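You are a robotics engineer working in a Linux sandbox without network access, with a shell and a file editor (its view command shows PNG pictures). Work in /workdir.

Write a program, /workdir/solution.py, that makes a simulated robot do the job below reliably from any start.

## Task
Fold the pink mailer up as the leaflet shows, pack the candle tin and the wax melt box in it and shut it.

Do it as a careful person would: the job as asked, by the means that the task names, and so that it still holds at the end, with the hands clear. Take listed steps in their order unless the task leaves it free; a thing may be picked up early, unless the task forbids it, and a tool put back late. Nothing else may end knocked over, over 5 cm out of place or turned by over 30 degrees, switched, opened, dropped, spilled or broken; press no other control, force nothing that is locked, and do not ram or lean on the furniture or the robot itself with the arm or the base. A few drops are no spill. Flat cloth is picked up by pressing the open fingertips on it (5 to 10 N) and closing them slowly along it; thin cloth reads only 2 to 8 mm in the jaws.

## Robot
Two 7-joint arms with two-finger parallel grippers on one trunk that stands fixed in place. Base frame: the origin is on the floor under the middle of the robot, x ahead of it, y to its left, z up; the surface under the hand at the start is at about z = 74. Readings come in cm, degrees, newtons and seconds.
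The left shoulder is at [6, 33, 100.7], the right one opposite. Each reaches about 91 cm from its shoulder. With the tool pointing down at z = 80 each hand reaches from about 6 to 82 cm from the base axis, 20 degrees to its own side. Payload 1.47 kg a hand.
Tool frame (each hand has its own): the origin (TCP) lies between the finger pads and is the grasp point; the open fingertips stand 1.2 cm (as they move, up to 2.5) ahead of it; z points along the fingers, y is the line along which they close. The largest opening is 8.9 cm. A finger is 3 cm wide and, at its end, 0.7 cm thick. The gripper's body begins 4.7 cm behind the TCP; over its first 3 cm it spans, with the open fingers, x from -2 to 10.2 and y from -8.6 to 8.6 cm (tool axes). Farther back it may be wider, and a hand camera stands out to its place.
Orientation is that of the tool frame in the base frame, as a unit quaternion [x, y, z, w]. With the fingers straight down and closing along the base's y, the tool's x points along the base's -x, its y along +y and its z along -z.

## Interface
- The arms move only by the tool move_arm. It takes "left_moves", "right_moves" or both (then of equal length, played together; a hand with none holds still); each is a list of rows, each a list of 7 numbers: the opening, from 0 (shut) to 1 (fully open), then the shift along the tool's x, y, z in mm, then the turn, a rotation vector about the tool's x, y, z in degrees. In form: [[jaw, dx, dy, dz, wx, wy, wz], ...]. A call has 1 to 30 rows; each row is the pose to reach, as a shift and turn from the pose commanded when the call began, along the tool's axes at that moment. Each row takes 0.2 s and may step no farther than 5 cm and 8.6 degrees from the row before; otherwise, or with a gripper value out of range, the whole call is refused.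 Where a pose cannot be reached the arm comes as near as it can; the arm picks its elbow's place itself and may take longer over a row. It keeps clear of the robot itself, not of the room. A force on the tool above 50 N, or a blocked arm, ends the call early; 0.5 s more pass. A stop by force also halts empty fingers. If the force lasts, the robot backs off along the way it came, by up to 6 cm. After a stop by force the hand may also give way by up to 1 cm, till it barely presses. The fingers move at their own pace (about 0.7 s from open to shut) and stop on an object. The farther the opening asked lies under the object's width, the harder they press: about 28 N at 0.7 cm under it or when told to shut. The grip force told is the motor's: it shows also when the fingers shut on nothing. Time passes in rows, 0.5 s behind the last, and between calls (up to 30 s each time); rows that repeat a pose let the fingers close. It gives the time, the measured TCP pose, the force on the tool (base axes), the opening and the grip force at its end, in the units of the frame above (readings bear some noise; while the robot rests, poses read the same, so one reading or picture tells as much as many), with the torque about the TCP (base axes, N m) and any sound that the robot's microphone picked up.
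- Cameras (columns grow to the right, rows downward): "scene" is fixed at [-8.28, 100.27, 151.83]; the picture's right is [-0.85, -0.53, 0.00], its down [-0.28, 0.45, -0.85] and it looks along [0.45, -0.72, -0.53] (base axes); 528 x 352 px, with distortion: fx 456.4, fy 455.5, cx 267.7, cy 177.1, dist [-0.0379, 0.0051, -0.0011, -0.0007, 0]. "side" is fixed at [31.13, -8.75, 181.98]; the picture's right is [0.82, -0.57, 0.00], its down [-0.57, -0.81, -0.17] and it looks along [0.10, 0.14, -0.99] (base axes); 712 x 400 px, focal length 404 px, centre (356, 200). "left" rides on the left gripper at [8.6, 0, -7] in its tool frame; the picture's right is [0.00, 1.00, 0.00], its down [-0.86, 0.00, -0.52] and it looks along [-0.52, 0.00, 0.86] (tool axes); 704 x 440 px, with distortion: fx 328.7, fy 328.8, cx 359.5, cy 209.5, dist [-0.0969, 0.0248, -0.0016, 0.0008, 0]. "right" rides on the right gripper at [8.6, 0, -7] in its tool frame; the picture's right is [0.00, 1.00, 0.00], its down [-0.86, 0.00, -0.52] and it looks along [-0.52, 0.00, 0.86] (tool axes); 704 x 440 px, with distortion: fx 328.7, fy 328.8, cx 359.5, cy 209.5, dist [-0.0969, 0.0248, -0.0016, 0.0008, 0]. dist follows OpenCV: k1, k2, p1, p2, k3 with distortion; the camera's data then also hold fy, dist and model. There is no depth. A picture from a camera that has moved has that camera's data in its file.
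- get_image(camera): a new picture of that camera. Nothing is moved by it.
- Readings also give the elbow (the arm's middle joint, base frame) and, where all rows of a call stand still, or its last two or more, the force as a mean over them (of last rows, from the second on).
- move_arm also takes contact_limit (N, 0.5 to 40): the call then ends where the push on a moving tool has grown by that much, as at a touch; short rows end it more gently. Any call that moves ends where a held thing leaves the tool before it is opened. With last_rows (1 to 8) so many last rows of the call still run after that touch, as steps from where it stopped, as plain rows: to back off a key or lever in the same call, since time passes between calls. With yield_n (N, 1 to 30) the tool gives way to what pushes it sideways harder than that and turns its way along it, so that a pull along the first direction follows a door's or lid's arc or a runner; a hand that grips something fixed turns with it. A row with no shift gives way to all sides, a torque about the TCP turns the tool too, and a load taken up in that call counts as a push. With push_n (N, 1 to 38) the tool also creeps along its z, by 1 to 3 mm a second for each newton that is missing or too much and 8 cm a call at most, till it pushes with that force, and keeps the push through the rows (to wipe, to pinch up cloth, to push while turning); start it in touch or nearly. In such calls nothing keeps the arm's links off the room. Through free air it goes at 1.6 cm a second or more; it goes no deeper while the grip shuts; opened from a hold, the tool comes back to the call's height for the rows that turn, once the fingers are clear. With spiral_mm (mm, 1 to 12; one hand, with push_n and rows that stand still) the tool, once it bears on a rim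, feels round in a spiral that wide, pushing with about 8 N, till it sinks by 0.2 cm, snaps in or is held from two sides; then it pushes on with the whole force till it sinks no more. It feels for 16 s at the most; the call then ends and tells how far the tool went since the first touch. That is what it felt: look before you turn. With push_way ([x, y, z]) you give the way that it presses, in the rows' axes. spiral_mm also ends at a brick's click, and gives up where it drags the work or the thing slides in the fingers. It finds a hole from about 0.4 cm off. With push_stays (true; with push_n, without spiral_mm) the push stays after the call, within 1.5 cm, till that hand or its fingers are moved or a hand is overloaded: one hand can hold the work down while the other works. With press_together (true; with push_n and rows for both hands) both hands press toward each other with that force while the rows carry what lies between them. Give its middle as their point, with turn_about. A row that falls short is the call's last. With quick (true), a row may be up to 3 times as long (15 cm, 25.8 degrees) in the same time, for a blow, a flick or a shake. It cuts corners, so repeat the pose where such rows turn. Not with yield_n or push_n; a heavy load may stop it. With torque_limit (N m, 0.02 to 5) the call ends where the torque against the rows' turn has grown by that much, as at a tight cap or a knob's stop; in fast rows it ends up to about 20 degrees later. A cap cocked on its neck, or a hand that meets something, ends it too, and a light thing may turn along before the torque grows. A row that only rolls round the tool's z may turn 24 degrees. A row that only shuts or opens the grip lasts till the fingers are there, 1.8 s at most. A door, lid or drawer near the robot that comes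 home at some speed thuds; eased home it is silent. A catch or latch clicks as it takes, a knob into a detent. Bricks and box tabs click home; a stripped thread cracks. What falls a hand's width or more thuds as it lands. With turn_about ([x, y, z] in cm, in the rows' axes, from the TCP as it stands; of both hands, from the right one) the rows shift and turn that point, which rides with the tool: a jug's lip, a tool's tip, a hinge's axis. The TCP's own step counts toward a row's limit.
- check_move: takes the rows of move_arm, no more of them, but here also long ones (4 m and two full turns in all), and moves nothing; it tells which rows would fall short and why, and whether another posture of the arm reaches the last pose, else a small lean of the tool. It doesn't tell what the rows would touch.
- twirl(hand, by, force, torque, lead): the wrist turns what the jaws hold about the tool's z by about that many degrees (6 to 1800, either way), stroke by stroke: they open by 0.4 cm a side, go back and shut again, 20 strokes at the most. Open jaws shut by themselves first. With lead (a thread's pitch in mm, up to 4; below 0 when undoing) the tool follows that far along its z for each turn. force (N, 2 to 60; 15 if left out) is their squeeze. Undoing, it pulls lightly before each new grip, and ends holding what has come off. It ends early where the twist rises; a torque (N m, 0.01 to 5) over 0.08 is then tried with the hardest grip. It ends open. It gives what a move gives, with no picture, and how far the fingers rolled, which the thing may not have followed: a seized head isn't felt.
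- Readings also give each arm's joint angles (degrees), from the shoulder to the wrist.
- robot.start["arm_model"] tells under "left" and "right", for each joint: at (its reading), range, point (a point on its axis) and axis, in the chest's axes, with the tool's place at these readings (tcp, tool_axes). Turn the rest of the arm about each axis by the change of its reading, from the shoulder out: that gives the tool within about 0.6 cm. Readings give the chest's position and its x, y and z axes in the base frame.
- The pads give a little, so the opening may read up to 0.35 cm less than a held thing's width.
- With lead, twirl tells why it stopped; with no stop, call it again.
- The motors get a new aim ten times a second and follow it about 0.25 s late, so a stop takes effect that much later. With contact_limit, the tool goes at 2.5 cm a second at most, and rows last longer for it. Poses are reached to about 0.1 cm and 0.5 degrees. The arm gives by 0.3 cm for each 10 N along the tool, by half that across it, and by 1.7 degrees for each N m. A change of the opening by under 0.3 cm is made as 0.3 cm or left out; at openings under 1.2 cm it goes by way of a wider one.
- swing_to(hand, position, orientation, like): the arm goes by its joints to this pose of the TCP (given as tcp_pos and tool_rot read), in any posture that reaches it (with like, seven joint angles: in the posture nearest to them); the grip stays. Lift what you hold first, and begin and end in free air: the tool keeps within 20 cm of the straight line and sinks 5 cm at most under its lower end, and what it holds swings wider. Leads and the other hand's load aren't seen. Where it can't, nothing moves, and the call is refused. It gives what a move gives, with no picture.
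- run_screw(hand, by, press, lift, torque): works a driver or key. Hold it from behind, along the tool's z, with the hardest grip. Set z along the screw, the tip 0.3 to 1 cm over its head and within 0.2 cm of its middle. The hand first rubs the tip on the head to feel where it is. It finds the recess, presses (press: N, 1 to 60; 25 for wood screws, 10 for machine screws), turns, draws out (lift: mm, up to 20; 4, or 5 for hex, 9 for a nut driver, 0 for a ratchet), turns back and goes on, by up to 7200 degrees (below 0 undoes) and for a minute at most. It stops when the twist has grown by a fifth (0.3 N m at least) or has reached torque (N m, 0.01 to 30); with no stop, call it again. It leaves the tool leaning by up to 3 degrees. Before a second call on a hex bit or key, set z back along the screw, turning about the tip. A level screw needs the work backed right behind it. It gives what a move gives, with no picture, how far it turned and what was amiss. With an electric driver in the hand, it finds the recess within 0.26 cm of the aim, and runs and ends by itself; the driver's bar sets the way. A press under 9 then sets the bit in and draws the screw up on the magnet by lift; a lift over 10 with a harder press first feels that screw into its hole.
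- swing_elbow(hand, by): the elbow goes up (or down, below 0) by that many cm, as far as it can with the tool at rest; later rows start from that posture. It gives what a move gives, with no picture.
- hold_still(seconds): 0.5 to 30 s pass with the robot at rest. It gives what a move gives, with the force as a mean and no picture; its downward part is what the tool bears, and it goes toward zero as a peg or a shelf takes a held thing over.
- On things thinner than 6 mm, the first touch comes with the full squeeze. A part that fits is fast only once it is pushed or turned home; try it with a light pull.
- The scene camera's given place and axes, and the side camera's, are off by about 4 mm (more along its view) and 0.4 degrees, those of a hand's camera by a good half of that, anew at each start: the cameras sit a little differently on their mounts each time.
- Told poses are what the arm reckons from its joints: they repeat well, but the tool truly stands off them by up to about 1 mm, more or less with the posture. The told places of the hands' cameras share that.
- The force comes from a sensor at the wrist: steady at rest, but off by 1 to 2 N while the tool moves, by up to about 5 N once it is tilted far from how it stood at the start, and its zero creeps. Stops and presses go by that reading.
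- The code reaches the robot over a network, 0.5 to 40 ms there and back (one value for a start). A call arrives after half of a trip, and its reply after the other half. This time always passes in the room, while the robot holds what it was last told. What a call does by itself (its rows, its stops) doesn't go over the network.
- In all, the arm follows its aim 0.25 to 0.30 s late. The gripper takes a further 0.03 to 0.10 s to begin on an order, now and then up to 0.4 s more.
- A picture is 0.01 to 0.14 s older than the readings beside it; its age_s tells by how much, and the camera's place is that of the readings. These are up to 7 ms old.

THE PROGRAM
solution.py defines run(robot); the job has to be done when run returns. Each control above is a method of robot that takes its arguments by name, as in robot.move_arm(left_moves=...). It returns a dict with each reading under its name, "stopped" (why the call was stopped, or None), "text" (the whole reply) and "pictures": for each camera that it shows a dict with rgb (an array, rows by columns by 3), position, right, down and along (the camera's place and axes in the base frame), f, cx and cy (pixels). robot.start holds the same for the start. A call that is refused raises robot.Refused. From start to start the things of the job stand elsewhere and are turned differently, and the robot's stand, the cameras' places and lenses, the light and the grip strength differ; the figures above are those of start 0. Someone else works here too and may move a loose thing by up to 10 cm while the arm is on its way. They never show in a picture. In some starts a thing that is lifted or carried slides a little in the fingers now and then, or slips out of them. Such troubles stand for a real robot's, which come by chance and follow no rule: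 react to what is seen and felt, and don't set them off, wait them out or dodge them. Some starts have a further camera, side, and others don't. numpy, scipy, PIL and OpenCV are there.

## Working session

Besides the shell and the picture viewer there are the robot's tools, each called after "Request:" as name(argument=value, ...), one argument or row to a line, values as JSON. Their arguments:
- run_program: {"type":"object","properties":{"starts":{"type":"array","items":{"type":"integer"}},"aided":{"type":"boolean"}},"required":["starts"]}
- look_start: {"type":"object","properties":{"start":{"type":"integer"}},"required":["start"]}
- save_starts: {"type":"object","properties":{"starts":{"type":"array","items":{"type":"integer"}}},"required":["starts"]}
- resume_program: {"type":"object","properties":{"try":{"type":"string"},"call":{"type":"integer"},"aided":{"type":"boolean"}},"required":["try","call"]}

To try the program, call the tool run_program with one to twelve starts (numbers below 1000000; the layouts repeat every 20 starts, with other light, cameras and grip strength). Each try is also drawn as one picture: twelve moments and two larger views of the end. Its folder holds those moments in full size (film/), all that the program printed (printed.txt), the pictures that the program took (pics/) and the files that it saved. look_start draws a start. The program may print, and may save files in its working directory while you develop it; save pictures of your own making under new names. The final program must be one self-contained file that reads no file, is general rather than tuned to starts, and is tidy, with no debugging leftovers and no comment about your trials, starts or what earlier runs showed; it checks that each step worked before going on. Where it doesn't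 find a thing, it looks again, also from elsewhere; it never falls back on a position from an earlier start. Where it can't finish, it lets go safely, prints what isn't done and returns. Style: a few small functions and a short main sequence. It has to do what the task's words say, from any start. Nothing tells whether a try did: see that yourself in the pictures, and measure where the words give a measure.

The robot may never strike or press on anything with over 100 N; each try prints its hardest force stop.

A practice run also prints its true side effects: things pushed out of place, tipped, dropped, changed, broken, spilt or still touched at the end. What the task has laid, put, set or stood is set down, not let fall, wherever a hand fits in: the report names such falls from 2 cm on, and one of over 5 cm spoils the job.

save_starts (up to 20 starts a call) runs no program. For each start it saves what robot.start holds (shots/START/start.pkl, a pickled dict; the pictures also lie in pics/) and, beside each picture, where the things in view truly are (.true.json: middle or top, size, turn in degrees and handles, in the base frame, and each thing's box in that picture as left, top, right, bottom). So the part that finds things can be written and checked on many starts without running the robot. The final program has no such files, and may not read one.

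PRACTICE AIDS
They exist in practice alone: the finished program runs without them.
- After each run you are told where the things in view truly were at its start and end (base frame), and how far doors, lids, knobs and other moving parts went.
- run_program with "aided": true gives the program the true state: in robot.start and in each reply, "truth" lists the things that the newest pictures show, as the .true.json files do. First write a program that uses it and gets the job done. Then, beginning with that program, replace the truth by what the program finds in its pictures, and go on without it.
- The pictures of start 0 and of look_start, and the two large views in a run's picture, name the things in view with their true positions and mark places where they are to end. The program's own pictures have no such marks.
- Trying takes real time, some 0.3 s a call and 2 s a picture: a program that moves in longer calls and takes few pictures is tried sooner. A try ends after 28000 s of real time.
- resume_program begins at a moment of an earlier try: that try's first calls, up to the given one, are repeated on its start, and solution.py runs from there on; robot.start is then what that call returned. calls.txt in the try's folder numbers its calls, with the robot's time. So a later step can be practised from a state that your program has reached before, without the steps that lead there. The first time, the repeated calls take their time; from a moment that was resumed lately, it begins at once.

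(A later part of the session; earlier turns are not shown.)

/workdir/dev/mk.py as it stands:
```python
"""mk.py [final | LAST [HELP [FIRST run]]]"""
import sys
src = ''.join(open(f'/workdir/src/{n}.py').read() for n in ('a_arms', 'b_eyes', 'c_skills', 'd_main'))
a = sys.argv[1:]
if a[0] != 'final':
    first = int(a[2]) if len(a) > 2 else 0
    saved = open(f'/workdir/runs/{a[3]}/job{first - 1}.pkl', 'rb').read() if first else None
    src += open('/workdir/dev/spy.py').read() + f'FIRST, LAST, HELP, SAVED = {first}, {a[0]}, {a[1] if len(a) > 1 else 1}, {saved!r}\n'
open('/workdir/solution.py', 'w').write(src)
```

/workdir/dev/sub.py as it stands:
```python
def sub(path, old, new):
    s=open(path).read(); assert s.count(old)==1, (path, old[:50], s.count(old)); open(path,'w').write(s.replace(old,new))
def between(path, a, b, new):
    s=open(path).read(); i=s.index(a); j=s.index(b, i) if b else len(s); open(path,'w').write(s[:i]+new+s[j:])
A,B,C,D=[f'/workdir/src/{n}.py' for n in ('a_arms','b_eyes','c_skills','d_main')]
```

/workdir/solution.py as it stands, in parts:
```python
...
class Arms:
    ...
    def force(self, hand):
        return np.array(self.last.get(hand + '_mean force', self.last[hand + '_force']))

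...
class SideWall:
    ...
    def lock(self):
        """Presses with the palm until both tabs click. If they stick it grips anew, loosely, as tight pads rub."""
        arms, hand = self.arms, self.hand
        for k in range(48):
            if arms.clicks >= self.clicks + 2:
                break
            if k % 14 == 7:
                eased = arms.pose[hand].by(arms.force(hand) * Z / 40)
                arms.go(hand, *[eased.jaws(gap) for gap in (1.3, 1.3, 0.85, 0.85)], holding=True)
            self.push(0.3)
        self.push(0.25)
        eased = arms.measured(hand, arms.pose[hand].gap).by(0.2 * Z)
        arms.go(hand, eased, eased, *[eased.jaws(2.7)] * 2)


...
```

```bash
cd /workdir && cp -r src src_070 && python3 - <<'E'
exec(open('dev/sub.py').read())
sub(C, '''        """Presses with the palm until both tabs click. If they stick it grips anew, loosely, as tight pads rub."""
        arms, hand = self.arms, self.hand
        for k in range(48):
            if arms.clicks >= self.clicks + 2:
                break
            if k % 14 == 7:
''', '''        """Presses with the palm until both tabs click and sit. If they stick it grips anew, as tight pads rub."""
        arms, hand = self.arms, self.hand
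        for k in range(48):
            locked = arms.clicks >= self.clicks + 2
            if locked and arms.force(hand)[2] > 31:
                break
            if k % 14 == 7 and not locked:
''')
E
python3 dev/mk.py final && wc -l solution.py && awk 'length>120' solution.py | wc -l && python3 -m pyflakes solution.py; grep -n "#" solution.py
```

```text
1260 solution.py
0
29:# ---------------------------------------------------------------- geometry
112:# ---------------------------------------------------------------- arms
179:                rows[h] += [b] * 2 * (count > 3)        # the arm needs a moment to settle after a long way
235:# ---------------------------------------------------------------- the mailer's shape
288:# ---------------------------------------------------------------- pictures
300:        self.dark = (red < np.log(np.where(self.purple, 42, 66))) & ~self.pink      # mostly the fingers
510:# ---------------------------------------------------------------- moving and holding the mailer
571:# ---------------------------------------------------------------- folding
586:    arms.go('right', ready.by(-10 * R @ Z))     # the jaws narrow first, to fit between table and robot
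615:    # The probing press tells how deep 20 N lie and whether both fingertips bear.
840:# ---------------------------------------------------------------- the goods
848:    headings: tuple     # the hand's yaws to try, from the arm's direction
896:# ---------------------------------------------------------------- looking and checking
898:PLATFORM = 16.5     # x up to which the robot's own platform reaches
899:WORK_Y = 12.0       # the mailer is folded here, where both hands reach all of it
912:        self.loose = set()      # the creases whose angles are measured
1041:# ---------------------------------------------------------------- the steps
python3.13: No module named pyflakes
```

Request:
run_program(
  starts=[100,101,102,103,104,105],
)

```text
start 100: the program ran to its end; ended at 865 s after 343 calls; force stops 1, the hardest at 50 N; side effects: none; picture: runs/071_start100/film.png
truly, at the start (base frame, cm): pink mailer middle [34.8, 12.0, 74.1], turned -102.0 degrees; candle tin middle [42.7, -19.0, 75.3], turned -169.0 degrees; pink mailer inside top [35.2, 11.9, 74.3], turned -102.0 degrees; wax melt box middle [35.8, -30.7, 75.0], turned -170.0 degrees; pink mailer left lid wing middle [54.6, 18.8, 74.1], turned to 0.0 degrees (shut 90.0, open 0.0); pink mailer left back ear middle [45.9, 21.4, 74.1], turned to 0.0 degrees (shut 90.0, open 0.0); pink mailer tuck flap middle [60.8, 6.4, 74.1], turned to -0.0 degrees (shut 90.0, open 0.0); leaflet middle [84.0, 10.9, 87.3], turned -87.0 degrees; pink mailer lid middle [52.4, 8.2, 74.1], turned to -0.0 degrees (shut 90.0, open 0.0); pink mailer back wall middle [43.7, 10.1, 74.1], turned to -0.0 degrees (shut 90.0, open 0.0); pink mailer left wall top middle [38.2, 28.2, 74.1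], turned to 0.0 degrees (shut 90.0, open 0.0); pink mailer left inner wall middle [39.0, 31.9, 74.1], turned to 0.0 degrees (shut 90.0, open 0.0); pink mailer left outer wall middle [37.5, 24.5, 74.1], turned to -0.0 degrees (shut 90.0, open 0.0); pink mailer right inner wall middle [30.5, -7.8, 74.1], turned to 0.0 degrees (shut 90.0, open 0.0); pink mailer right back ear middle [41.1, -1.1, 74.1], turned to 0.0 degrees (shut 90.0, open 0.0); pink mailer right lid wing middle [50.1, -2.3, 74.1], turned to 0.0 degrees (shut 90.0, open 0.0)
truly, at the end (base frame, cm): pink mailer middle [41.9, 12.1, 74.1], turned -91.0 degrees; candle tin middle [44.2, 17.2, 75.6], turned -52.0 degrees; pink mailer inside top [42.3, 12.1, 74.3], turned -91.0 degrees; wax melt box middle [41.2, 11.4, 75.3], turned -2.0 degrees; pink mailer right wall top middle [41.7, 3.0, 81.1], turned to 86.0 degrees (shut 90.0, open 0.0); pink mailer left wall top middle [42.0, 21.1, 81.1], turned to 80.3 degrees (shut 90.0, open 0.0); pink mailer right lid wing middle [41.8, 3.9, 78.3], turned to 91.5 degrees (shut 90.0, open 0.0); pink mailer left lid wing middle [42.1, 20.2, 78.3], turned to 92.1 degrees (shut 90.0, open 0.0); pink mailer right outer wall middle [41.7, 2.7, 77.6], turned to 89.6 degrees (shut 90.0, open 0.0); pink mailer left outer wall middle [42.0, 21.4, 77.6], turned to 89.7 degrees (shut 90.0, open 0.0); pink mailer right front ear middle [38.5, 3.1, 77.5], turned to 89.5 degrees (shut 90.0, open 0.0); pink mailer left front ear middle [38.9, 21.1, 77.5], turned to 89.5 degrees (shut 90.0, open 0.0); pink mailer left inner wall middle [42.0, 20.7, 77.8], turned to 99.0 degrees (shut 90.0, open 0.0); pink mailer right inner wall middle [41.7, 3.4, 77.7], turned to 93.3 degrees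 (shut 90.0, open 0.0); pink mailer right back ear middle [44.8, 3.0, 77.4], turned to 89.5 degrees (shut 90.0, open 0.0); pink mailer left back ear middle [45.1, 21.0, 77.4], turned to 89.5 degrees (shut 90.0, open 0.0)
truly, parts that move: pink mailer left lid wing turns from 90 (shut) to 0 (open) degrees: 0 at the start, -2.7 to 158 on the way, 92.1 at the end; pink mailer left back ear turns from 90 (shut) to 0 (open) degrees: 0 at the start, -1.1 to 147.9 on the way, 89.5 at the end; pink mailer tuck flap turns from 90 (shut) to 0 (open) degrees: -0 at the start, -32.6 to 107.5 on the way, 89 at the end; pink mailer lid turns from 90 (shut) to 0 (open) degrees: -0 at the start, -3.3 to 90.6 on the way, 90.6 at the end; pink mailer back wall turns from 90 (shut) to 0 (open) degrees: -0 at the start, -0 to 135 on the way, 89.9 at the end; pink mailer left wall top turns from 90 (shut) to 0 (open) degrees: 0 at the start, -0.6 to 82 on the way, 80.3 at the end; pink mailer left inner wall turns from 90 (shut) to 0 (open) degrees: 0 at the start, 0 to 120.2 on the way, 99 at the end; pink mailer left outer wall turns from 90 (shut) to 0 (open) degrees: -0 at the start, -0.1 to 90.4 on the way, 89.7 at the end
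Setback: stopped in row 18 (right hand): the force on the tool passed its limit at 50 N (the readings are from after the stop); the commanded pose is now the measured one
The mailer is folded, packed and shut.

start 101: the program ran to its end; ended at 864 s after 349 calls; force stops 1, the hardest at 70 N; side effects: none; picture: runs/071_start101/film.png
truly, at the start (base frame, cm): pink mailer middle [37.1, 20.9, 74.1], turned -58.0 degrees; candle tin middle [31.9, -3.4, 75.3], turned -163.0 degrees; pink mailer inside top [37.5, 21.1, 74.3], turned -58.0 degrees; wax melt box middle [61.8, 5.3, 75.0], turned -104.0 degrees; pink mailer left back ear middle [38.7, 35.4, 74.1], turned to 0.0 degrees (shut 90.0, open 0.0); pink mailer back wall middle [44.9, 25.7, 74.1], turned to -0.0 degrees (shut 90.0, open 0.0); pink mailer left lid wing middle [46.7, 39.5, 74.1], turned to 0.0 degrees (shut 90.0, open 0.0); pink mailer lid middle [52.4, 30.4, 74.1], turned to -0.0 degrees (shut 90.0, open 0.0); pink mailer left outer wall middle [30.4, 31.7, 74.1], turned to -0.0 degrees (shut 90.0, open 0.0); pink mailer left wall top middle [28.4, 35.0, 74.1], turned to 0.0 degrees (shut 90.0, open 0.0); pink mailer right inner wall middle [47.8, 3.6, 74.1], turned to 0.0 degrees (shut 90.0, open 0.0); pink mailer left inner wall middle [26.4, 38.1, 74.1], turned to 0.0 degrees (shut 90.0, open 0.0); pink mailer tuck flap middle [59.7, 34.9, 74.1], turned to -0.0 degrees (shut 90.0, open 0.0); pink mailer right wall top middle [45.9, 6.8, 74.1], turned to 0.0 degrees (shut 90.0, open 0.0); pink mailer right back ear middle [50.8, 15.8, 74.1], turned to 0.0 degrees (shut 90.0, open 0.0); pink mailer right lid wing middle [58.1, 21.2, 74.1], turned to 0.0 degrees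 (shut 90.0, open 0.0)
truly, at the end (base frame, cm): pink mailer middle [41.3, 12.6, 74.1], turned -88.0 degrees; candle tin middle [43.6, 18.1, 75.6], turned -79.0 degrees; pink mailer inside top [41.7, 12.6, 74.3], turned -88.0 degrees; wax melt box middle [40.8, 12.2, 75.3], turned 1.0 degrees; pink mailer right wall top middle [41.5, 3.6, 81.1], turned to 87.5 degrees (shut 90.0, open 0.0); pink mailer left wall top middle [41.0, 21.6, 81.0], turned to 92.1 degrees (shut 90.0, open 0.0); pink mailer right lid wing middle [41.6, 4.7, 78.4], turned to 96.3 degrees (shut 90.0, open 0.0); pink mailer right outer wall middle [41.5, 3.3, 77.6], turned to 89.6 degrees (shut 90.0, open 0.0); pink mailer left lid wing middle [41.2, 20.8, 78.4], turned to 89.6 degrees (shut 90.0, open 0.0); pink mailer left outer wall middle [41.0, 22.0, 77.6], turned to 89.6 degrees (shut 90.0, open 0.0); pink mailer right front ear middle [38.4, 3.5, 77.5], turned to 89.5 degrees (shut 90.0, open 0.0); pink mailer right inner wall middle [41.5, 4.0, 77.7], turned to 91.9 degrees (shut 90.0, open 0.0); pink mailer left front ear middle [37.9, 21.5, 77.5], turned to 89.5 degrees (shut 90.0, open 0.0); pink mailer left inner wall middle [41.1, 21.2, 77.6], turned to 87.3 degrees (shut 90.0, open 0.0); pink mailer right back ear middle [44.6, 3.7, 77.4], turned to 89.5 degrees (shut 90.0, open 0.0); pink mailer left back ear middle [44.1, 21.7, 77.4], turned to 89.5 degrees (shut 90.0, open 0.0)
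truly, parts that move: pink mailer left back ear turns from 90 (shut) to 0 (open) degrees: 0 at the start, -1.3 to 146.7 on the way, 89.5 at the end; pink mailer back wall turns from 90 (shut) to 0 (open) degrees: -0 at the start, -0 to 136.1 on the way, 90 at the end; pink mailer left lid wing turns from 90 (shut) to 0 (open) degrees: 0 at the start, -1.4 to 156.5 on the way, 89.6 at the end; pink mailer lid turns from 90 (shut) to 0 (open) degrees: -0 at the start, -1 to 90.3 on the way, 90.3 at the end; pink mailer left outer wall turns from 90 (shut) to 0 (open) degrees: -0 at the start, -0.1 to 90.4 on the way, 89.6 at the end; pink mailer left wall top turns from 90 (shut) to 0 (open) degrees: 0 at the start, -1.4 to 94.1 on the way, 92.1 at the end; pink mailer right inner wall turns from 90 (shut) to 0 (open) degrees: 0 at the start, 0 to 138.2 on the way, 91.9 at the end; pink mailer left inner wall turns from 90 (shut) to 0 (open) degrees: 0 at the start, 0 to 121.5 on the way, 87.3 at the end
Setback: stopped in row 3 (left hand): the force on the tool passed its limit at 70 N (the readings are from after the stop); the commanded pose is now the measured one
The mailer is folded, packed and shut.

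start 102: the program ran to its end; ended at 877 s after 358 calls; force stops 1, the hardest at 56 N; side effects: none; picture: runs/071_start102/film.png
truly, at the start (base frame, cm): pink mailer middle [37.1, 17.2, 74.1], turned -124.0 degrees; candle tin middle [37.6, -17.5, 75.3], turned -113.0 degrees; pink mailer inside top [37.4, 17.0, 74.3], turned -124.0 degrees; wax melt box middle [57.3, -11.2, 75.0], turned -14.0 degrees; pink mailer left back ear middle [50.9, 21.8, 74.1], turned to 0.0 degrees (shut 90.0, open 0.0); pink mailer left outer wall middle [44.2, 27.9, 74.1], turned to -0.0 degrees (shut 90.0, open 0.0); pink mailer back wall middle [44.6, 12.1, 74.1], turned to -0.0 degrees (shut 90.0, open 0.0); pink mailer left wall top middle [46.3, 31.0, 74.1], turned to 0.0 degrees (shut 90.0, open 0.0); pink mailer right lid wing middle [46.1, -1.8, 74.1], turned to 0.0 degrees (shut 90.0, open 0.0); pink mailer left lid wing middle [58.0, 16.1, 74.1], turned to 0.0 degrees (shut 90.0, open 0.0); pink mailer left inner wall middle [48.4, 34.1, 74.1], turned to 0.0 degrees (shut 90.0, open 0.0); pink mailer lid middle [52.1, 7.2, 74.1], turned to -0.0 degrees (shut 90.0, open 0.0); pink mailer left front ear middle [36.0, 31.8, 74.1], turned to -0.0 degrees (shut 90.0, open 0.0); pink mailer front wall middle [29.5, 22.3, 74.1], turned to 0.0 degrees (shut 90.0, open 0.0); pink mailer right back ear middle [38.1, 2.7, 74.1], turned to 0.0 degrees (shut 90.0, open 0.0); pink mailer tuck flap middle [59.2, 2.4, 74.1], turned to -0.0 degrees (shut 90.0, open 0.0)
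truly, at the end (base frame, cm): pink mailer middle [41.1, 12.2, 74.1], turned -90.0 degrees; candle tin middle [43.8, 17.6, 75.6], turned 4.0 degrees; pink mailer inside top [41.5, 12.2, 74.3], turned -90.0 degrees; wax melt box middle [40.6, 11.7, 75.3], turned 0.0 degrees; pink mailer right wall top middle [41.1, 3.2, 81.1], turned to 85.0 degrees (shut 90.0, open 0.0); pink mailer left wall top middle [41.0, 21.2, 81.0], turned to 92.1 degrees (shut 90.0, open 0.0); pink mailer left lid wing middle [41.1, 20.4, 78.4], turned to 89.1 degrees (shut 90.0, open 0.0); pink mailer right lid wing middle [41.2, 4.1, 78.4], turned to 93.2 degrees (shut 90.0, open 0.0); pink mailer right outer wall middle [41.1, 2.8, 77.6], turned to 89.6 degrees (shut 90.0, open 0.0); pink mailer left outer wall middle [41.0, 21.5, 77.6], turned to 89.6 degrees (shut 90.0, open 0.0); pink mailer right front ear middle [38.0, 3.2, 77.5], turned to 89.5 degrees (shut 90.0, open 0.0); pink mailer right inner wall middle [41.1, 3.5, 77.7], turned to 94.4 degrees (shut 90.0, open 0.0); pink mailer left front ear middle [37.8, 21.2, 77.5], turned to 89.5 degrees (shut 90.0, open 0.0); pink mailer left inner wall middle [41.0, 20.8, 77.6], turned to 87.3 degrees (shut 90.0, open 0.0); pink mailer right back ear middle [44.2, 3.2, 77.4], turned to 89.5 degrees (shut 90.0, open 0.0); pink mailer left back ear middle [44.1, 21.2, 77.4], turned to 89.5 degrees (shut 90.0, open 0.0)
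truly, parts that move: pink mailer left back ear turns from 90 (shut) to 0 (open) degrees: 0 at the start, -1.3 to 146.2 on the way, 89.5 at the end; pink mailer left outer wall turns from 90 (shut) to 0 (open) degrees: -0 at the start, -0.1 to 90.4 on the way, 89.6 at the end; pink mailer back wall turns from 90 (shut) to 0 (open) degrees: -0 at the start, -0.1 to 136.4 on the way, 89.9 at the end; pink mailer left wall top turns from 90 (shut) to 0 (open) degrees: 0 at the start, -0.7 to 93.8 on the way, 92.1 at the end; pink mailer right lid wing turns from 90 (shut) to 0 (open) degrees: 0 at the start, 0 to 158 on the way, 93.2 at the end; pink mailer left lid wing turns from 90 (shut) to 0 (open) degrees: 0 at the start, -2 to 157.3 on the way, 89.1 at the end; pink mailer left inner wall turns from 90 (shut) to 0 (open) degrees: 0 at the start, 0 to 122.7 on the way, 87.3 at the end; pink mailer lid turns from 90 (shut) to 0 (open) degrees: -0 at the start, -2.3 to 89.6 on the way, 89.6 at the end
Setback: stopped in row 3 (left hand): the force on the tool passed its limit at 56 N (the readings are from after the stop); the commanded pose is now the measured one
The mailer is folded, packed and shut.

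start 103: the program ran to its end; ended at 871 s after 366 calls; force stops 1, the hardest at 54 N; side effects: none; picture: runs/071_start103/film.png
truly, at the start (base frame, cm): pink mailer middle [33.7, 13.6, 74.1], turned -107.0 degrees; candle tin middle [28.4, -18.4, 75.3], turned -98.0 degrees; pink mailer inside top [34.1, 13.5, 74.3], turned -107.0 degrees; wax melt box middle [37.5, -13.2, 75.0], turned -47.0 degrees; pink mailer left back ear middle [45.6, 22.1, 74.1], turned to 0.0 degrees (shut 90.0, open 0.0); pink mailer left outer wall middle [37.4, 25.9, 74.1], turned to -0.0 degrees (shut 90.0, open 0.0); pink mailer left wall top middle [38.5, 29.5, 74.1], turned to 0.0 degrees (shut 90.0, open 0.0); pink mailer left inner wall middle [39.5, 33.1, 74.1], turned to 0.0 degrees (shut 90.0, open 0.0); pink mailer left lid wing middle [54.1, 18.8, 74.1], turned to 0.0 degrees (shut 90.0, open 0.0); pink mailer back wall middle [42.5, 11.1, 74.1], turned to -0.0 degrees (shut 90.0, open 0.0); pink mailer right back ear middle [39.1, 0.1, 74.1], turned to 0.0 degrees (shut 90.0, open 0.0); pink mailer right inner wall middle [28.0, -5.8, 74.1], turned to 0.0 degrees (shut 90.0, open 0.0); pink mailer right wall top middle [29.0, -2.3, 74.1], turned to 0.0 degrees (shut 90.0, open 0.0); pink mailer left front ear middle [28.4, 27.2, 74.1], turned to -0.0 degrees (shut 90.0, open 0.0); pink mailer lid middle [51.0, 8.5, 74.1], turned to -0.0 degrees (shut 90.0, open 0.0); pink mailer right lid wing middle [48.0, -1.8, 74.1], turned to 0.0 degrees (shut 90.0, open 0.0)
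truly, at the end (base frame, cm): pink mailer middle [41.5, 11.9, 74.1], turned -90.0 degrees; candle tin middle [44.0, 17.3, 75.6], turned 4.0 degrees; pink mailer inside top [41.9, 11.9, 74.3], turned -90.0 degrees; wax melt box middle [40.8, 11.3, 75.3], turned 0.0 degrees; pink mailer right wall top middle [41.6, 2.9, 81.1], turned to 88.9 degrees (shut 90.0, open 0.0); pink mailer left wall top middle [41.4, 20.9, 81.0], turned to 91.9 degrees (shut 90.0, open 0.0); pink mailer left lid wing middle [41.5, 20.1, 78.4], turned to 89.7 degrees (shut 90.0, open 0.0); pink mailer right lid wing middle [41.7, 3.9, 78.4], turned to 93.3 degrees (shut 90.0, open 0.0); pink mailer left outer wall middle [41.4, 21.3, 77.6], turned to 89.6 degrees (shut 90.0, open 0.0); pink mailer right outer wall middle [41.6, 2.6, 77.6], turned to 89.6 degrees (shut 90.0, open 0.0); pink mailer left front ear middle [38.3, 20.9, 77.5], turned to 89.5 degrees (shut 90.0, open 0.0); pink mailer right front ear middle [38.4, 2.9, 77.5], turned to 89.5 degrees (shut 90.0, open 0.0); pink mailer right inner wall middle [41.6, 3.3, 77.7], turned to 90.5 degrees (shut 90.0, open 0.0); pink mailer left inner wall middle [41.4, 20.6, 77.6], turned to 87.5 degrees (shut 90.0, open 0.0); pink mailer left back ear middle [44.5, 20.9, 77.4], turned to 89.5 degrees (shut 90.0, open 0.0); pink mailer right back ear middle [44.7, 2.9, 77.4], turned to 89.5 degrees (shut 90.0, open 0.0)
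truly, parts that move: pink mailer left back ear turns from 90 (shut) to 0 (open) degrees: 0 at the start, -1.3 to 145.9 on the way, 89.5 at the end; pink mailer left outer wall turns from 90 (shut) to 0 (open) degrees: -0 at the start, -0.1 to 90.4 on the way, 89.6 at the end; pink mailer left wall top turns from 90 (shut) to 0 (open) degrees: 0 at the start, -1.1 to 93.9 on the way, 91.9 at the end; pink mailer left inner wall turns from 90 (shut) to 0 (open) degrees: 0 at the start, 0 to 121.6 on the way, 87.5 at the end; pink mailer left lid wing turns from 90 (shut) to 0 (open) degrees: 0 at the start, -1.4 to 157.6 on the way, 89.7 at the end; pink mailer back wall turns from 90 (shut) to 0 (open) degrees: -0 at the start, -0.2 to 136.1 on the way, 90 at the end; pink mailer right back ear turns from 90 (shut) to 0 (open) degrees: 0 at the start, -2.2 to 140.5 on the way, 89.5 at the end; pink mailer right inner wall turns from 90 (shut) to 0 (open) degrees: 0 at the start, 0 to 125.3 on the way, 90.5 at the end
Setback: stopped in row 3 (left hand): the force on the tool passed its limit at 54 N (the readings are from after the stop); the commanded pose is now the measured one
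The mailer is folded, packed and shut.

start 104: the program ran to its end; ended at 878 s after 364 calls; force stops 0; side effects: none; picture: runs/071_start104/film.png
truly, at the start (base frame, cm): pink mailer middle [39.5, 19.5, 74.1], turned -118.0 degrees; candle tin middle [46.0, -11.5, 75.3], turned 74.0 degrees; pink mailer inside top [39.8, 19.3, 74.3], turned -118.0 degrees; wax melt box middle [53.5, -22.2, 75.0], turned -32.0 degrees; pink mailer back wall middle [47.5, 15.2, 74.1], turned to -0.0 degrees (shut 90.0, open 0.0); pink mailer left back ear middle [52.8, 25.5, 74.1], turned to 0.0 degrees (shut 90.0, open 0.0); pink mailer left outer wall middle [45.4, 30.8, 74.1], turned to -0.0 degrees (shut 90.0, open 0.0); pink mailer lid middle [55.4, 11.1, 74.1], turned to -0.0 degrees (shut 90.0, open 0.0); pink mailer left wall top middle [47.2, 34.2, 74.1], turned to 0.0 degrees (shut 90.0, open 0.0); pink mailer left lid wing middle [60.4, 20.6, 74.1], turned to 0.0 degrees (shut 90.0, open 0.0); pink mailer front wall middle [31.5, 23.7, 74.1], turned to 0.0 degrees (shut 90.0, open 0.0); pink mailer right back ear middle [42.0, 5.1, 74.1], turned to 0.0 degrees (shut 90.0, open 0.0); pink mailer left front ear middle [36.9, 33.8, 74.1], turned to -0.0 degrees (shut 90.0, open 0.0); pink mailer left inner wall middle [48.9, 37.4, 74.1], turned to 0.0 degrees (shut 90.0, open 0.0); pink mailer right outer wall middle [33.5, 8.2, 74.1], turned to -0.0 degrees (shut 90.0, open 0.0); pink mailer right lid wing middle [50.4, 1.6, 74.1], turned to 0.0 degrees (shut 90.0, open 0.0)
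truly, at the end (base frame, cm): pink mailer middle [41.7, 11.9, 74.1], turned -90.0 degrees; candle tin middle [44.2, 17.1, 75.6], turned -177.0 degrees; pink mailer inside top [42.1, 11.9, 74.3], turned -90.0 degrees; wax melt box middle [41.2, 11.2, 75.3], turned 0.0 degrees; pink mailer left wall top middle [41.7, 20.9, 81.1], turned to 84.6 degrees (shut 90.0, open 0.0); pink mailer right wall top middle [41.7, 2.8, 81.1], turned to 87.9 degrees (shut 90.0, open 0.0); pink mailer left lid wing middle [41.8, 20.0, 78.4], turned to 91.3 degrees (shut 90.0, open 0.0); pink mailer right lid wing middle [41.8, 3.7, 78.4], turned to 91.5 degrees (shut 90.0, open 0.0); pink mailer left outer wall middle [41.7, 21.2, 77.6], turned to 89.6 degrees (shut 90.0, open 0.0); pink mailer right outer wall middle [41.7, 2.5, 77.6], turned to 89.6 degrees (shut 90.0, open 0.0); pink mailer left front ear middle [38.5, 20.9, 77.5], turned to 89.5 degrees (shut 90.0, open 0.0); pink mailer left inner wall middle [41.7, 20.5, 77.7], turned to 94.8 degrees (shut 90.0, open 0.0); pink mailer right front ear middle [38.6, 2.8, 77.5], turned to 89.5 degrees (shut 90.0, open 0.0); pink mailer right inner wall middle [41.7, 3.2, 77.7], turned to 91.5 degrees (shut 90.0, open 0.0); pink mailer left back ear middle [44.8, 20.9, 77.4], turned to 89.5 degrees (shut 90.0, open 0.0); pink mailer right back ear middle [44.8, 2.9, 77.4], turned to 89.5 degrees (shut 90.0, open 0.0)
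truly, parts that move: pink mailer back wall turns from 90 (shut) to 0 (open) degrees: -0 at the start, -0 to 136.6 on the way, 91.1 at the end; pink mailer left back ear turns from 90 (shut) to 0 (open) degrees: 0 at the start, -1.2 to 147.9 on the way, 89.5 at the end; pink mailer left outer wall turns from 90 (shut) to 0 (open) degrees: -0 at the start, -0.1 to 90.4 on the way, 89.6 at the end; pink mailer lid turns from 90 (shut) to 0 (open) degrees: -0 at the start, -4.3 to 89.6 on the way, 89.6 at the end; pink mailer left wall top turns from 90 (shut) to 0 (open) degrees: 0 at the start, -0.8 to 86.1 on the way, 84.6 at the end; pink mailer left lid wing turns from 90 (shut) to 0 (open) degrees: 0 at the start, -3.2 to 160.4 on the way, 91.3 at the end; pink mailer front wall turns from 90 (shut) to 0 (open) degrees: 0 at the start, 0 to 137.4 on the way, 89.2 at the end; pink mailer right back ear turns from 90 (shut) to 0 (open) degrees: 0 at the start, -2.8 to 139.2 on the way, 89.5 at the end
The mailer is folded, packed and shut.

start 105: the program ran to its end; ended at 864 s after 363 calls; force stops 1, the hardest at 58 N; side effects: none; picture: runs/071_start105/film.png
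truly, at the start (base frame, cm): pink mailer middle [42.3, 14.7, 74.1], turned -68.0 degrees; candle tin middle [46.0, -13.8, 75.3], turned 143.0 degrees; pink mailer inside top [42.6, 14.8, 74.3], turned -68.0 degrees; wax melt box middle [36.0, -8.9, 75.0], turned 107.0 degrees; pink mailer right inner wall middle [49.8, -4.2, 74.1], turned to 0.0 degrees (shut 90.0, open 0.0); pink mailer right wall top middle [48.4, -0.7, 74.1], turned to 0.0 degrees (shut 90.0, open 0.0); pink mailer left lid wing middle [55.0, 31.4, 74.1], turned to 0.0 degrees (shut 90.0, open 0.0); pink mailer right front ear middle [38.2, 0.7, 74.1], turned to -0.0 degrees (shut 90.0, open 0.0); pink mailer right outer wall middle [47.0, 2.8, 74.1], turned to -0.0 degrees (shut 90.0, open 0.0); pink mailer left back ear middle [46.3, 28.7, 74.1], turned to 0.0 degrees (shut 90.0, open 0.0); pink mailer lid middle [59.0, 21.4, 74.1], turned to -0.0 degrees (shut 90.0, open 0.0); pink mailer tuck flap middle [67.0, 24.6, 74.1], turned to -0.0 degrees (shut 90.0, open 0.0); pink mailer back wall middle [50.7, 18.1, 74.1], turned to -0.0 degrees (shut 90.0, open 0.0); pink mailer right back ear middle [54.9, 7.3, 74.1], turned to 0.0 degrees (shut 90.0, open 0.0); pink mailer left outer wall middle [37.5, 26.6, 74.1], turned to -0.0 degrees (shut 90.0, open 0.0); pink mailer left wall top middle [36.1, 30.1, 74.1], turned to 0.0 degrees (shut 90.0, open 0.0)
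truly, at the end (base frame, cm): pink mailer middle [41.4, 12.0, 74.1], turned -91.0 degrees; candle tin middle [44.2, 17.3, 75.6], turned -141.0 degrees; pink mailer inside top [41.8, 12.0, 74.3], turned -91.0 degrees; wax melt box middle [40.9, 11.4, 75.3], turned 178.0 degrees; pink mailer right wall top middle [41.3, 3.0, 81.1], turned to 87.9 degrees (shut 90.0, open 0.0); pink mailer left wall top middle [41.6, 21.0, 81.0], turned to 92.0 degrees (shut 90.0, open 0.0); pink mailer left lid wing middle [41.7, 20.2, 78.4], turned to 89.5 degrees (shut 90.0, open 0.0); pink mailer right lid wing middle [41.4, 3.9, 78.4], turned to 92.7 degrees (shut 90.0, open 0.0); pink mailer right outer wall middle [41.2, 2.7, 77.6], turned to 89.6 degrees (shut 90.0, open 0.0); pink mailer left outer wall middle [41.7, 21.4, 77.6], turned to 89.6 degrees (shut 90.0, open 0.0); pink mailer right front ear middle [38.1, 3.1, 77.5], turned to 89.5 degrees (shut 90.0, open 0.0); pink mailer left front ear middle [38.5, 21.1, 77.5], turned to 89.5 degrees (shut 90.0, open 0.0); pink mailer right inner wall middle [41.3, 3.4, 77.7], turned to 91.5 degrees (shut 90.0, open 0.0); pink mailer left inner wall middle [41.6, 20.6, 77.6], turned to 87.4 degrees (shut 90.0, open 0.0); pink mailer right back ear middle [44.3, 2.9, 77.4], turned to 89.5 degrees (shut 90.0, open 0.0); pink mailer left back ear middle [44.7, 21.0, 77.4], turned to 89.5 degrees (shut 90.0, open 0.0)
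truly, parts that move: pink mailer right inner wall turns from 90 (shut) to 0 (open) degrees: 0 at the start, 0 to 125 on the way, 91.5 at the end; pink mailer right wall top turns from 90 (shut) to 0 (open) degrees: 0 at the start, -0.5 to 91 on the way, 87.9 at the end; pink mailer left lid wing turns from 90 (shut) to 0 (open) degrees: 0 at the start, -2.6 to 157.3 on the way, 89.5 at the end; pink mailer right front ear turns from 90 (shut) to 0 (open) degrees: -0 at the start, -4.9 to 141.1 on the way, 89.5 at the end; pink mailer right outer wall turns from 90 (shut) to 0 (open) degrees: -0 at the start, -4 to 95.8 on the way, 89.6 at the end; pink mailer left back ear turns from 90 (shut) to 0 (open) degrees: 0 at the start, -1.3 to 148.2 on the way, 89.5 at the end; pink mailer lid turns from 90 (shut) to 0 (open) degrees: -0 at the start, -3.6 to 89.7 on the way, 89.7 at the end; pink mailer tuck flap turns from 90 (shut) to 0 (open) degrees: -0 at the start, -36.6 to 112.4 on the way, 89.9 at the end
Setback: stopped in row 3 (left hand): the force on the tool passed its limit at 58 N (the readings are from after the stop); the commanded pose is now the measured one
The mailer is folded, packed and shut.
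```

```bash
cd /workdir && ls runs/071_start101; grep -n -i -E "stop|click" runs/071_start101/calls.txt | cut -c1-220 | tail -20; sed -n 1,5p runs/071_start101/calls.txt | cut -c1-200; grep -n -i -E "limit" runs/071_start100/calls.txt | cut -c1-220 | tail
```

```text
calls.txt
film
film.png
pics
printed.txt
solution.py
1 2.4 s swing_to
2 4.0 s swing_to
3 4.0 s get_image
4 4.1 s get_image
5 7.0 s swing_to
```

```bash
cd /workdir && cat dev/spy.py; cat dev/lg.sh; cat dev/mx.py
```

```text
# ---- DEBUG
import pickle, time
np.set_printoptions(precision=2, suppress=True, linewidth=200)
LOG, NOTE = open('log.txt', 'w'), open('notes.txt', 'w')
_print = print
def print(*a): _print(*a); note(*a)
def note(*a):
    for f in (LOG, NOTE): _print(f'[{SPY.n}]', *a, file=f, flush=True)
def short(n): return ''.join(w[0] for w in n.split()).upper() if n != 'lid' else 'lid'
class Spy:
    def __init__(s, r): s.r, s.start, s.Refused, s.n, s.truth, s.t, s.pics = r, r.start, r.Refused, 0, {}, 0, []
    def __getattr__(s, name):
        def call(**kw):
            import traceback
            who = '/'.join(f.name for f in traceback.extract_stack()[:-1] if f.name not in ('f', 'call', '_run_module_as_main', '_run_code', 'run', '_run', '<module>', '<lambda>', 'go', 'move', 'send', 'until', 'step', 'at_station', 'bend'))[-50:]
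            r = getattr(s.r, name)(**kw); s.n += 1; s.t = r.get('time', s.t)
            if name == 'get_image':
                s.pics.append((s.n, kw['camera']))
                for t in r.get('truth', []): s.truth[t['name'].replace('pink mailer ', '')] = t
                return r
            s.truth = {}
            odd = ' | '.join(l for l in r['text'].split('\n') if 'out of reach' in l or not l.startswith(('time', 'left', 'right', 'chest', 'taken', 'hardest press', 'stops so far')))
            odd = odd.replace("the force on the tool changed by as much as was asked; the commanded pose now lies on the row's line, as far along as the tool got", 'touch').replace("the commanded pose is now the measured one", "")[:170]
            LOG.write(f'{s.n} {name} {who} t={s.t} {odd}\n')
            for h in SIDE:
                if h + '_moves' in kw or kw.get('hand') == h or name == 'hold_still' or np.linalg.norm(r[h + '_force']) > 3:
                    LOG.write(f'   {h[0]} p={np.array(r[h + "_tcp_pos"])} F={np.array(r.get(h + "_mean force", r[h + "_force"]))} o={r[h + "_opening"]} g={r[h + "_grasp_force"]} q={np.round(r[h + "_joint angles"]).astype(int)}\n')
            if odd and 'touch' not in odd and 'held thing' not in odd: note(who.split('/')[-1], odd)
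            LOG.flush()
            return r
        return call
def true_state():
    T = SPY.truth; m = T.get('pink mailer')
    if not m: return {}
    c = np.array(m['centre'][:2]); ys = [m['yaw'] + 90]
    for n, t in T.items():
        if n.endswith('outer wall'): d = (np.array(t['pivot'][:2]) - c) * (1 if n[0] == 'l' else -1); ys.append(np.degrees(np.arctan2(d[1], d[0])) - 90)
    return {'x': c[0], 'y': c[1], 'yaw': np.mean(ys), **{n: t['now'] for n, t in T.items() if 'now' in t}}
LOOKS = []
_look = Job.look
def look(job, expected=None):
    before = dict(job.state); _look(job, expected); T = true_state(); S = job.state
    LOOKS.append(dict(pics=SPY.pics[-2:], before=before, expected=expected or {}, loose=set(job.loose), truth=T, errors=job.errors, got=dict(S))); pickle.dump(LOOKS, open('looks.pkl', 'wb'))
    if not T: return note('look', ' '.join(f'{short(k) if k not in PLACE else k}={S[k]:.1f}' for k in PLACE + sorted(job.loose)))
    bad = [k for k in T if k in S and abs(S[k] - T[k]) > {'x': 0.6, 'y': 0.6, 'yaw': 3}.get(k, 9)]
    note(f"({T['x']:.1f},{T['y']:.1f},{T['yaw']:.1f}) e({S['x']-T['x']:.1f},{S['y']-T['y']:.1f},{S['yaw']-T['yaw']:.1f})",
         *[f'{short(k)}={T[k]:.0f}/{S[k]:.0f}' for k in PANELS if k in T and (k in (expected or {}) or abs(S[k] - T[k]) > 4)], *(['FIXED', *map(short, bad)] if bad and HELP else []))
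    if HELP: S.update({k: T[k] for k in bad})
Job.look = look
def spy_find(good):
    def find(view, floor):
        F = good.find(view, floor); t = SPY.truth.get(good.name)
        if F and t: note(good.name[:3], t['centre'], t.get('yaw'), f"e({F.x - t['centre'][0]:.2f},{F.y - t['centre'][1]:.2f}" + (f",{(F.yaw - t['yaw'] + 90) % 180 - 90:.0f}) w{F.width}" if good.symmetry > 1 else ')'))
        elif F or t: note(good.name[:3], 'seen' if F else 'unseen', F and (round(F.x, 1), round(F.y, 1)), t and t['centre'])
        return F
    return good._replace(find=find)
TIN, WAX = spy_find(TIN), spy_find(WAX)
_run = run
def run(robot):
    global SPY
    SPY = Spy(robot); names = list(STEPS)
    def wrap(k, step):
        def f(job):
            if k == FIRST and SAVED:
                job.errors, job.state, job.loose, job.edge, st, g = pickle.loads(SAVED)
                job.station = st and Frame(*st); job.goods = {good: g.get(good.name) and Sighting(*g[good.name], 5.4 if good is TIN else 4.6) for good in (TIN, WAX)}
            step(job); fr = lambda F: F and (F.x, F.y, F.yaw)
            pickle.dump((job.errors, job.state, job.loose, job.edge, fr(job.station), {g.name: fr(F) for g, F in job.goods.items()}), open(f'job{k}.pkl', 'wb'))
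            note(f'== {k} done t={SPY.t:.0f}', f'edge {job.edge:.2f}' if k == 0 else '')
        return f
    for k, n in enumerate(names):
        if FIRST <= k <= LAST: STEPS[n] = wrap(k, STEPS[n])
        else: del STEPS[n]
    if SAVED: robot.start.setdefault('pictures', {})
    _run(SPY)
# lg.sh run from to
awk -v a=$2 -v b=$3 '/^[0-9]+ /{n=$1} n>=a && n<=b' /workdir/runs/$1/log.txt | sed 's/the force on the tool passed its limit at/F>/; s/(the readings are from after the stop);.*//; s/move_arm //; s/  */ /g; s/\[ /[/g; s@^\([0-9]*\) .*/\([a-z_]*/[a-z_]*\) t=@\1 \2 t=@' | cut -c1-190
"""mx.py file: src + an experiment's run()"""
import sys
src = ''.join(open(f'/workdir/src/{n}.py').read() for n in ('a_arms', 'b_eyes', 'c_skills', 'd_main'))
open('/workdir/solution.py', 'w').write(src + '\nnp.set_printoptions(precision=2, suppress=True, linewidth=200)\n' + open(sys.argv[1]).read())
```

```bash
cd /workdir && python3 dev/mk.py 6 0
```

```text
(no output)
```

Request:
run_program(
  starts=[101,100],
  aided=true,
)

```text
start 101: the program ran to its end; ended at 625 s after 259 calls; force stops 1, the hardest at 58 N; side effects: none; picture: runs/072_start101/film.png
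truly, at the start (base frame, cm): pink mailer middle [37.1, 20.9, 74.1], turned -58.0 degrees; candle tin middle [31.9, -3.4, 75.3], turned -163.0 degrees; pink mailer inside top [37.5, 21.1, 74.3], turned -58.0 degrees; wax melt box middle [61.8, 5.3, 75.0], turned -104.0 degrees; pink mailer left back ear middle [38.7, 35.4, 74.1], turned to 0.0 degrees (shut 90.0, open 0.0); pink mailer back wall middle [44.9, 25.7, 74.1], turned to -0.0 degrees (shut 90.0, open 0.0); pink mailer left lid wing middle [46.7, 39.5, 74.1], turned to 0.0 degrees (shut 90.0, open 0.0); pink mailer lid middle [52.4, 30.4, 74.1], turned to -0.0 degrees (shut 90.0, open 0.0); pink mailer left outer wall middle [30.4, 31.7, 74.1], turned to -0.0 degrees (shut 90.0, open 0.0); pink mailer left wall top middle [28.4, 35.0, 74.1], turned to 0.0 degrees (shut 90.0, open 0.0); pink mailer right inner wall middle [47.8, 3.6, 74.1], turned to 0.0 degrees (shut 90.0, open 0.0); pink mailer left inner wall middle [26.4, 38.1, 74.1], turned to 0.0 degrees (shut 90.0, open 0.0); pink mailer tuck flap middle [59.7, 34.9, 74.1], turned to -0.0 degrees (shut 90.0, open 0.0); pink mailer right wall top middle [45.9, 6.8, 74.1], turned to 0.0 degrees (shut 90.0, open 0.0); pink mailer right back ear middle [50.8, 15.8, 74.1], turned to 0.0 degrees (shut 90.0, open 0.0); pink mailer right lid wing middle [58.1, 21.2, 74.1], turned to 0.0 degrees (shut 90.0, open 0.0)
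truly, at the end (base frame, cm): pink mailer middle [41.2, 12.2, 74.1], turned -89.0 degrees; candle tin middle [57.3, -12.0, 75.3], turned -142.0 degrees; pink mailer inside top [41.6, 12.2, 74.3], turned -89.0 degrees; wax melt box middle [66.3, -19.0, 75.0], turned -21.0 degrees; pink mailer left lid wing middle [47.1, 23.1, 86.5], turned to -1.4 degrees (shut 90.0, open 0.0); pink mailer right lid wing middle [47.3, 1.5, 86.5], turned to -0.1 degrees (shut 90.0, open 0.0); pink mailer left wall top middle [41.1, 21.2, 81.0], turned to 91.8 degrees (shut 90.0, open 0.0); pink mailer right wall top middle [41.3, 3.2, 81.0], turned to 91.0 degrees (shut 90.0, open 0.0); pink mailer tuck flap middle [47.4, 12.3, 95.1], turned to 0.4 degrees (shut 90.0, open 0.0); pink mailer left outer wall middle [41.1, 21.6, 77.6], turned to 89.6 degrees (shut 90.0, open 0.0); pink mailer right outer wall middle [41.3, 2.9, 77.6], turned to 89.6 degrees (shut 90.0, open 0.0); pink mailer right front ear middle [38.2, 3.2, 77.4], turned to 89.5 degrees (shut 90.0, open 0.0); pink mailer left front ear middle [38.0, 21.2, 77.4], turned to 89.5 degrees (shut 90.0, open 0.0); pink mailer left inner wall middle [41.1, 20.9, 77.6], turned to 87.6 degrees (shut 90.0, open 0.0); pink mailer right inner wall middle [41.3, 3.6, 77.6], turned to 88.4 degrees (shut 90.0, open 0.0); pink mailer lid middle [47.1, 12.3, 86.5], turned to -1.2 degrees (shut 90.0, open 0.0)
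truly, parts that move: pink mailer left back ear turns from 90 (shut) to 0 (open) degrees: 0 at the start, -1.3 to 147.4 on the way, 89.5 at the end; pink mailer back wall turns from 90 (shut) to 0 (open) degrees: -0 at the start, -0 to 136.3 on the way, 88.3 at the end; pink mailer left lid wing turns from 90 (shut) to 0 (open) degrees: 0 at the start, -1.8 to 0.2 on the way, -1.4 at the end; pink mailer lid turns from 90 (shut) to 0 (open) degrees: -0 at the start, -3.4 to 7.6 on the way, -1.2 at the end; pink mailer left outer wall turns from 90 (shut) to 0 (open) degrees: -0 at the start, -0.1 to 90.4 on the way, 89.6 at the end; pink mailer left wall top turns from 90 (shut) to 0 (open) degrees: 0 at the start, -1 to 92.8 on the way, 91.8 at the end; pink mailer right inner wall turns from 90 (shut) to 0 (open) degrees: 0 at the start, 0 to 123.1 on the way, 88.4 at the end; pink mailer left inner wall turns from 90 (shut) to 0 (open) degrees: 0 at the start, 0 to 121.3 on the way, 87.6 at the end
Setback: stopped in row 3 (left hand): the force on the tool passed its limit at 58 N (the readings are from after the stop); the commanded pose is now the measured one
The mailer is folded, packed and shut.

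start 100: the program ran to its end; ended at 586 s after 240 calls; force stops 0; side effects: none; picture: runs/072_start100/film.png
truly, at the start (base frame, cm): pink mailer middle [34.8, 12.0, 74.1], turned -102.0 degrees; candle tin middle [42.7, -19.0, 75.3], turned -169.0 degrees; pink mailer inside top [35.2, 11.9, 74.3], turned -102.0 degrees; wax melt box middle [35.8, -30.7, 75.0], turned -170.0 degrees; pink mailer left lid wing middle [54.6, 18.8, 74.1], turned to 0.0 degrees (shut 90.0, open 0.0); pink mailer left back ear middle [45.9, 21.4, 74.1], turned to 0.0 degrees (shut 90.0, open 0.0); pink mailer tuck flap middle [60.8, 6.4, 74.1], turned to -0.0 degrees (shut 90.0, open 0.0); leaflet middle [84.0, 10.9, 87.3], turned -87.0 degrees; pink mailer lid middle [52.4, 8.2, 74.1], turned to -0.0 degrees (shut 90.0, open 0.0); pink mailer back wall middle [43.7, 10.1, 74.1], turned to -0.0 degrees (shut 90.0, open 0.0); pink mailer left wall top middle [38.2, 28.2, 74.1], turned to 0.0 degrees (shut 90.0, open 0.0); pink mailer left inner wall middle [39.0, 31.9, 74.1], turned to 0.0 degrees (shut 90.0, open 0.0); pink mailer left outer wall middle [37.5, 24.5, 74.1], turned to -0.0 degrees (shut 90.0, open 0.0); pink mailer right inner wall middle [30.5, -7.8, 74.1], turned to 0.0 degrees (shut 90.0, open 0.0); pink mailer right back ear middle [41.1, -1.1, 74.1], turned to 0.0 degrees (shut 90.0, open 0.0); pink mailer right lid wing middle [50.1, -2.3, 74.1], turned to 0.0 degrees (shut 90.0, open 0.0)
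truly, at the end (base frame, cm): pink mailer middle [41.5, 12.1, 74.1], turned -90.0 degrees; candle tin middle [57.2, -12.1, 75.3], turned -120.0 degrees; pink mailer inside top [41.9, 12.1, 74.3], turned -90.0 degrees; wax melt box middle [35.8, -30.7, 75.0], turned -170.0 degrees; pink mailer right lid wing middle [47.3, 1.3, 86.5], turned to 0.2 degrees (shut 90.0, open 0.0); pink mailer left lid wing middle [47.6, 22.8, 86.5], turned to -1.4 degrees (shut 90.0, open 0.0); pink mailer left wall top middle [41.6, 21.1, 81.1], turned to 85.7 degrees (shut 90.0, open 0.0); pink mailer right wall top middle [41.4, 3.1, 81.1], turned to 87.4 degrees (shut 90.0, open 0.0); pink mailer tuck flap middle [47.6, 12.1, 95.1], turned to 2.5 degrees (shut 90.0, open 0.0); pink mailer left outer wall middle [41.6, 21.5, 77.6], turned to 89.6 degrees (shut 90.0, open 0.0); pink mailer right outer wall middle [41.4, 2.7, 77.6], turned to 89.6 degrees (shut 90.0, open 0.0); pink mailer left inner wall middle [41.6, 20.7, 77.7], turned to 93.7 degrees (shut 90.0, open 0.0); pink mailer left front ear middle [38.5, 21.1, 77.4], turned to 89.5 degrees (shut 90.0, open 0.0); pink mailer right inner wall middle [41.4, 3.5, 77.7], turned to 92.0 degrees (shut 90.0, open 0.0); pink mailer right front ear middle [38.3, 3.1, 77.4], turned to 89.5 degrees (shut 90.0, open 0.0); pink mailer lid middle [47.4, 12.1, 86.5], turned to -1.2 degrees (shut 90.0, open 0.0)
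truly, parts that move: pink mailer left lid wing turns from 90 (shut) to 0 (open) degrees: 0 at the start, -1.5 to 0.2 on the way, -1.4 at the end; pink mailer left back ear turns from 90 (shut) to 0 (open) degrees: 0 at the start, -1.3 to 148.3 on the way, 89.5 at the end; pink mailer tuck flap turns from 90 (shut) to 0 (open) degrees: -0 at the start, -36.1 to 70.9 on the way, 2.5 at the end; pink mailer lid turns from 90 (shut) to 0 (open) degrees: -0 at the start, -1.8 to 5.3 on the way, -1.2 at the end; pink mailer back wall turns from 90 (shut) to 0 (open) degrees: -0 at the start, -0 to 135.9 on the way, 88.5 at the end; pink mailer left wall top turns from 90 (shut) to 0 (open) degrees: 0 at the start, -1 to 86.6 on the way, 85.7 at the end; pink mailer left inner wall turns from 90 (shut) to 0 (open) degrees: 0 at the start, 0 to 120.9 on the way, 93.7 at the end; pink mailer left outer wall turns from 90 (shut) to 0 (open) degrees: -0 at the start, -0.1 to 90.4 on the way, 89.6 at the end
The mailer is folded, packed and shut.
```

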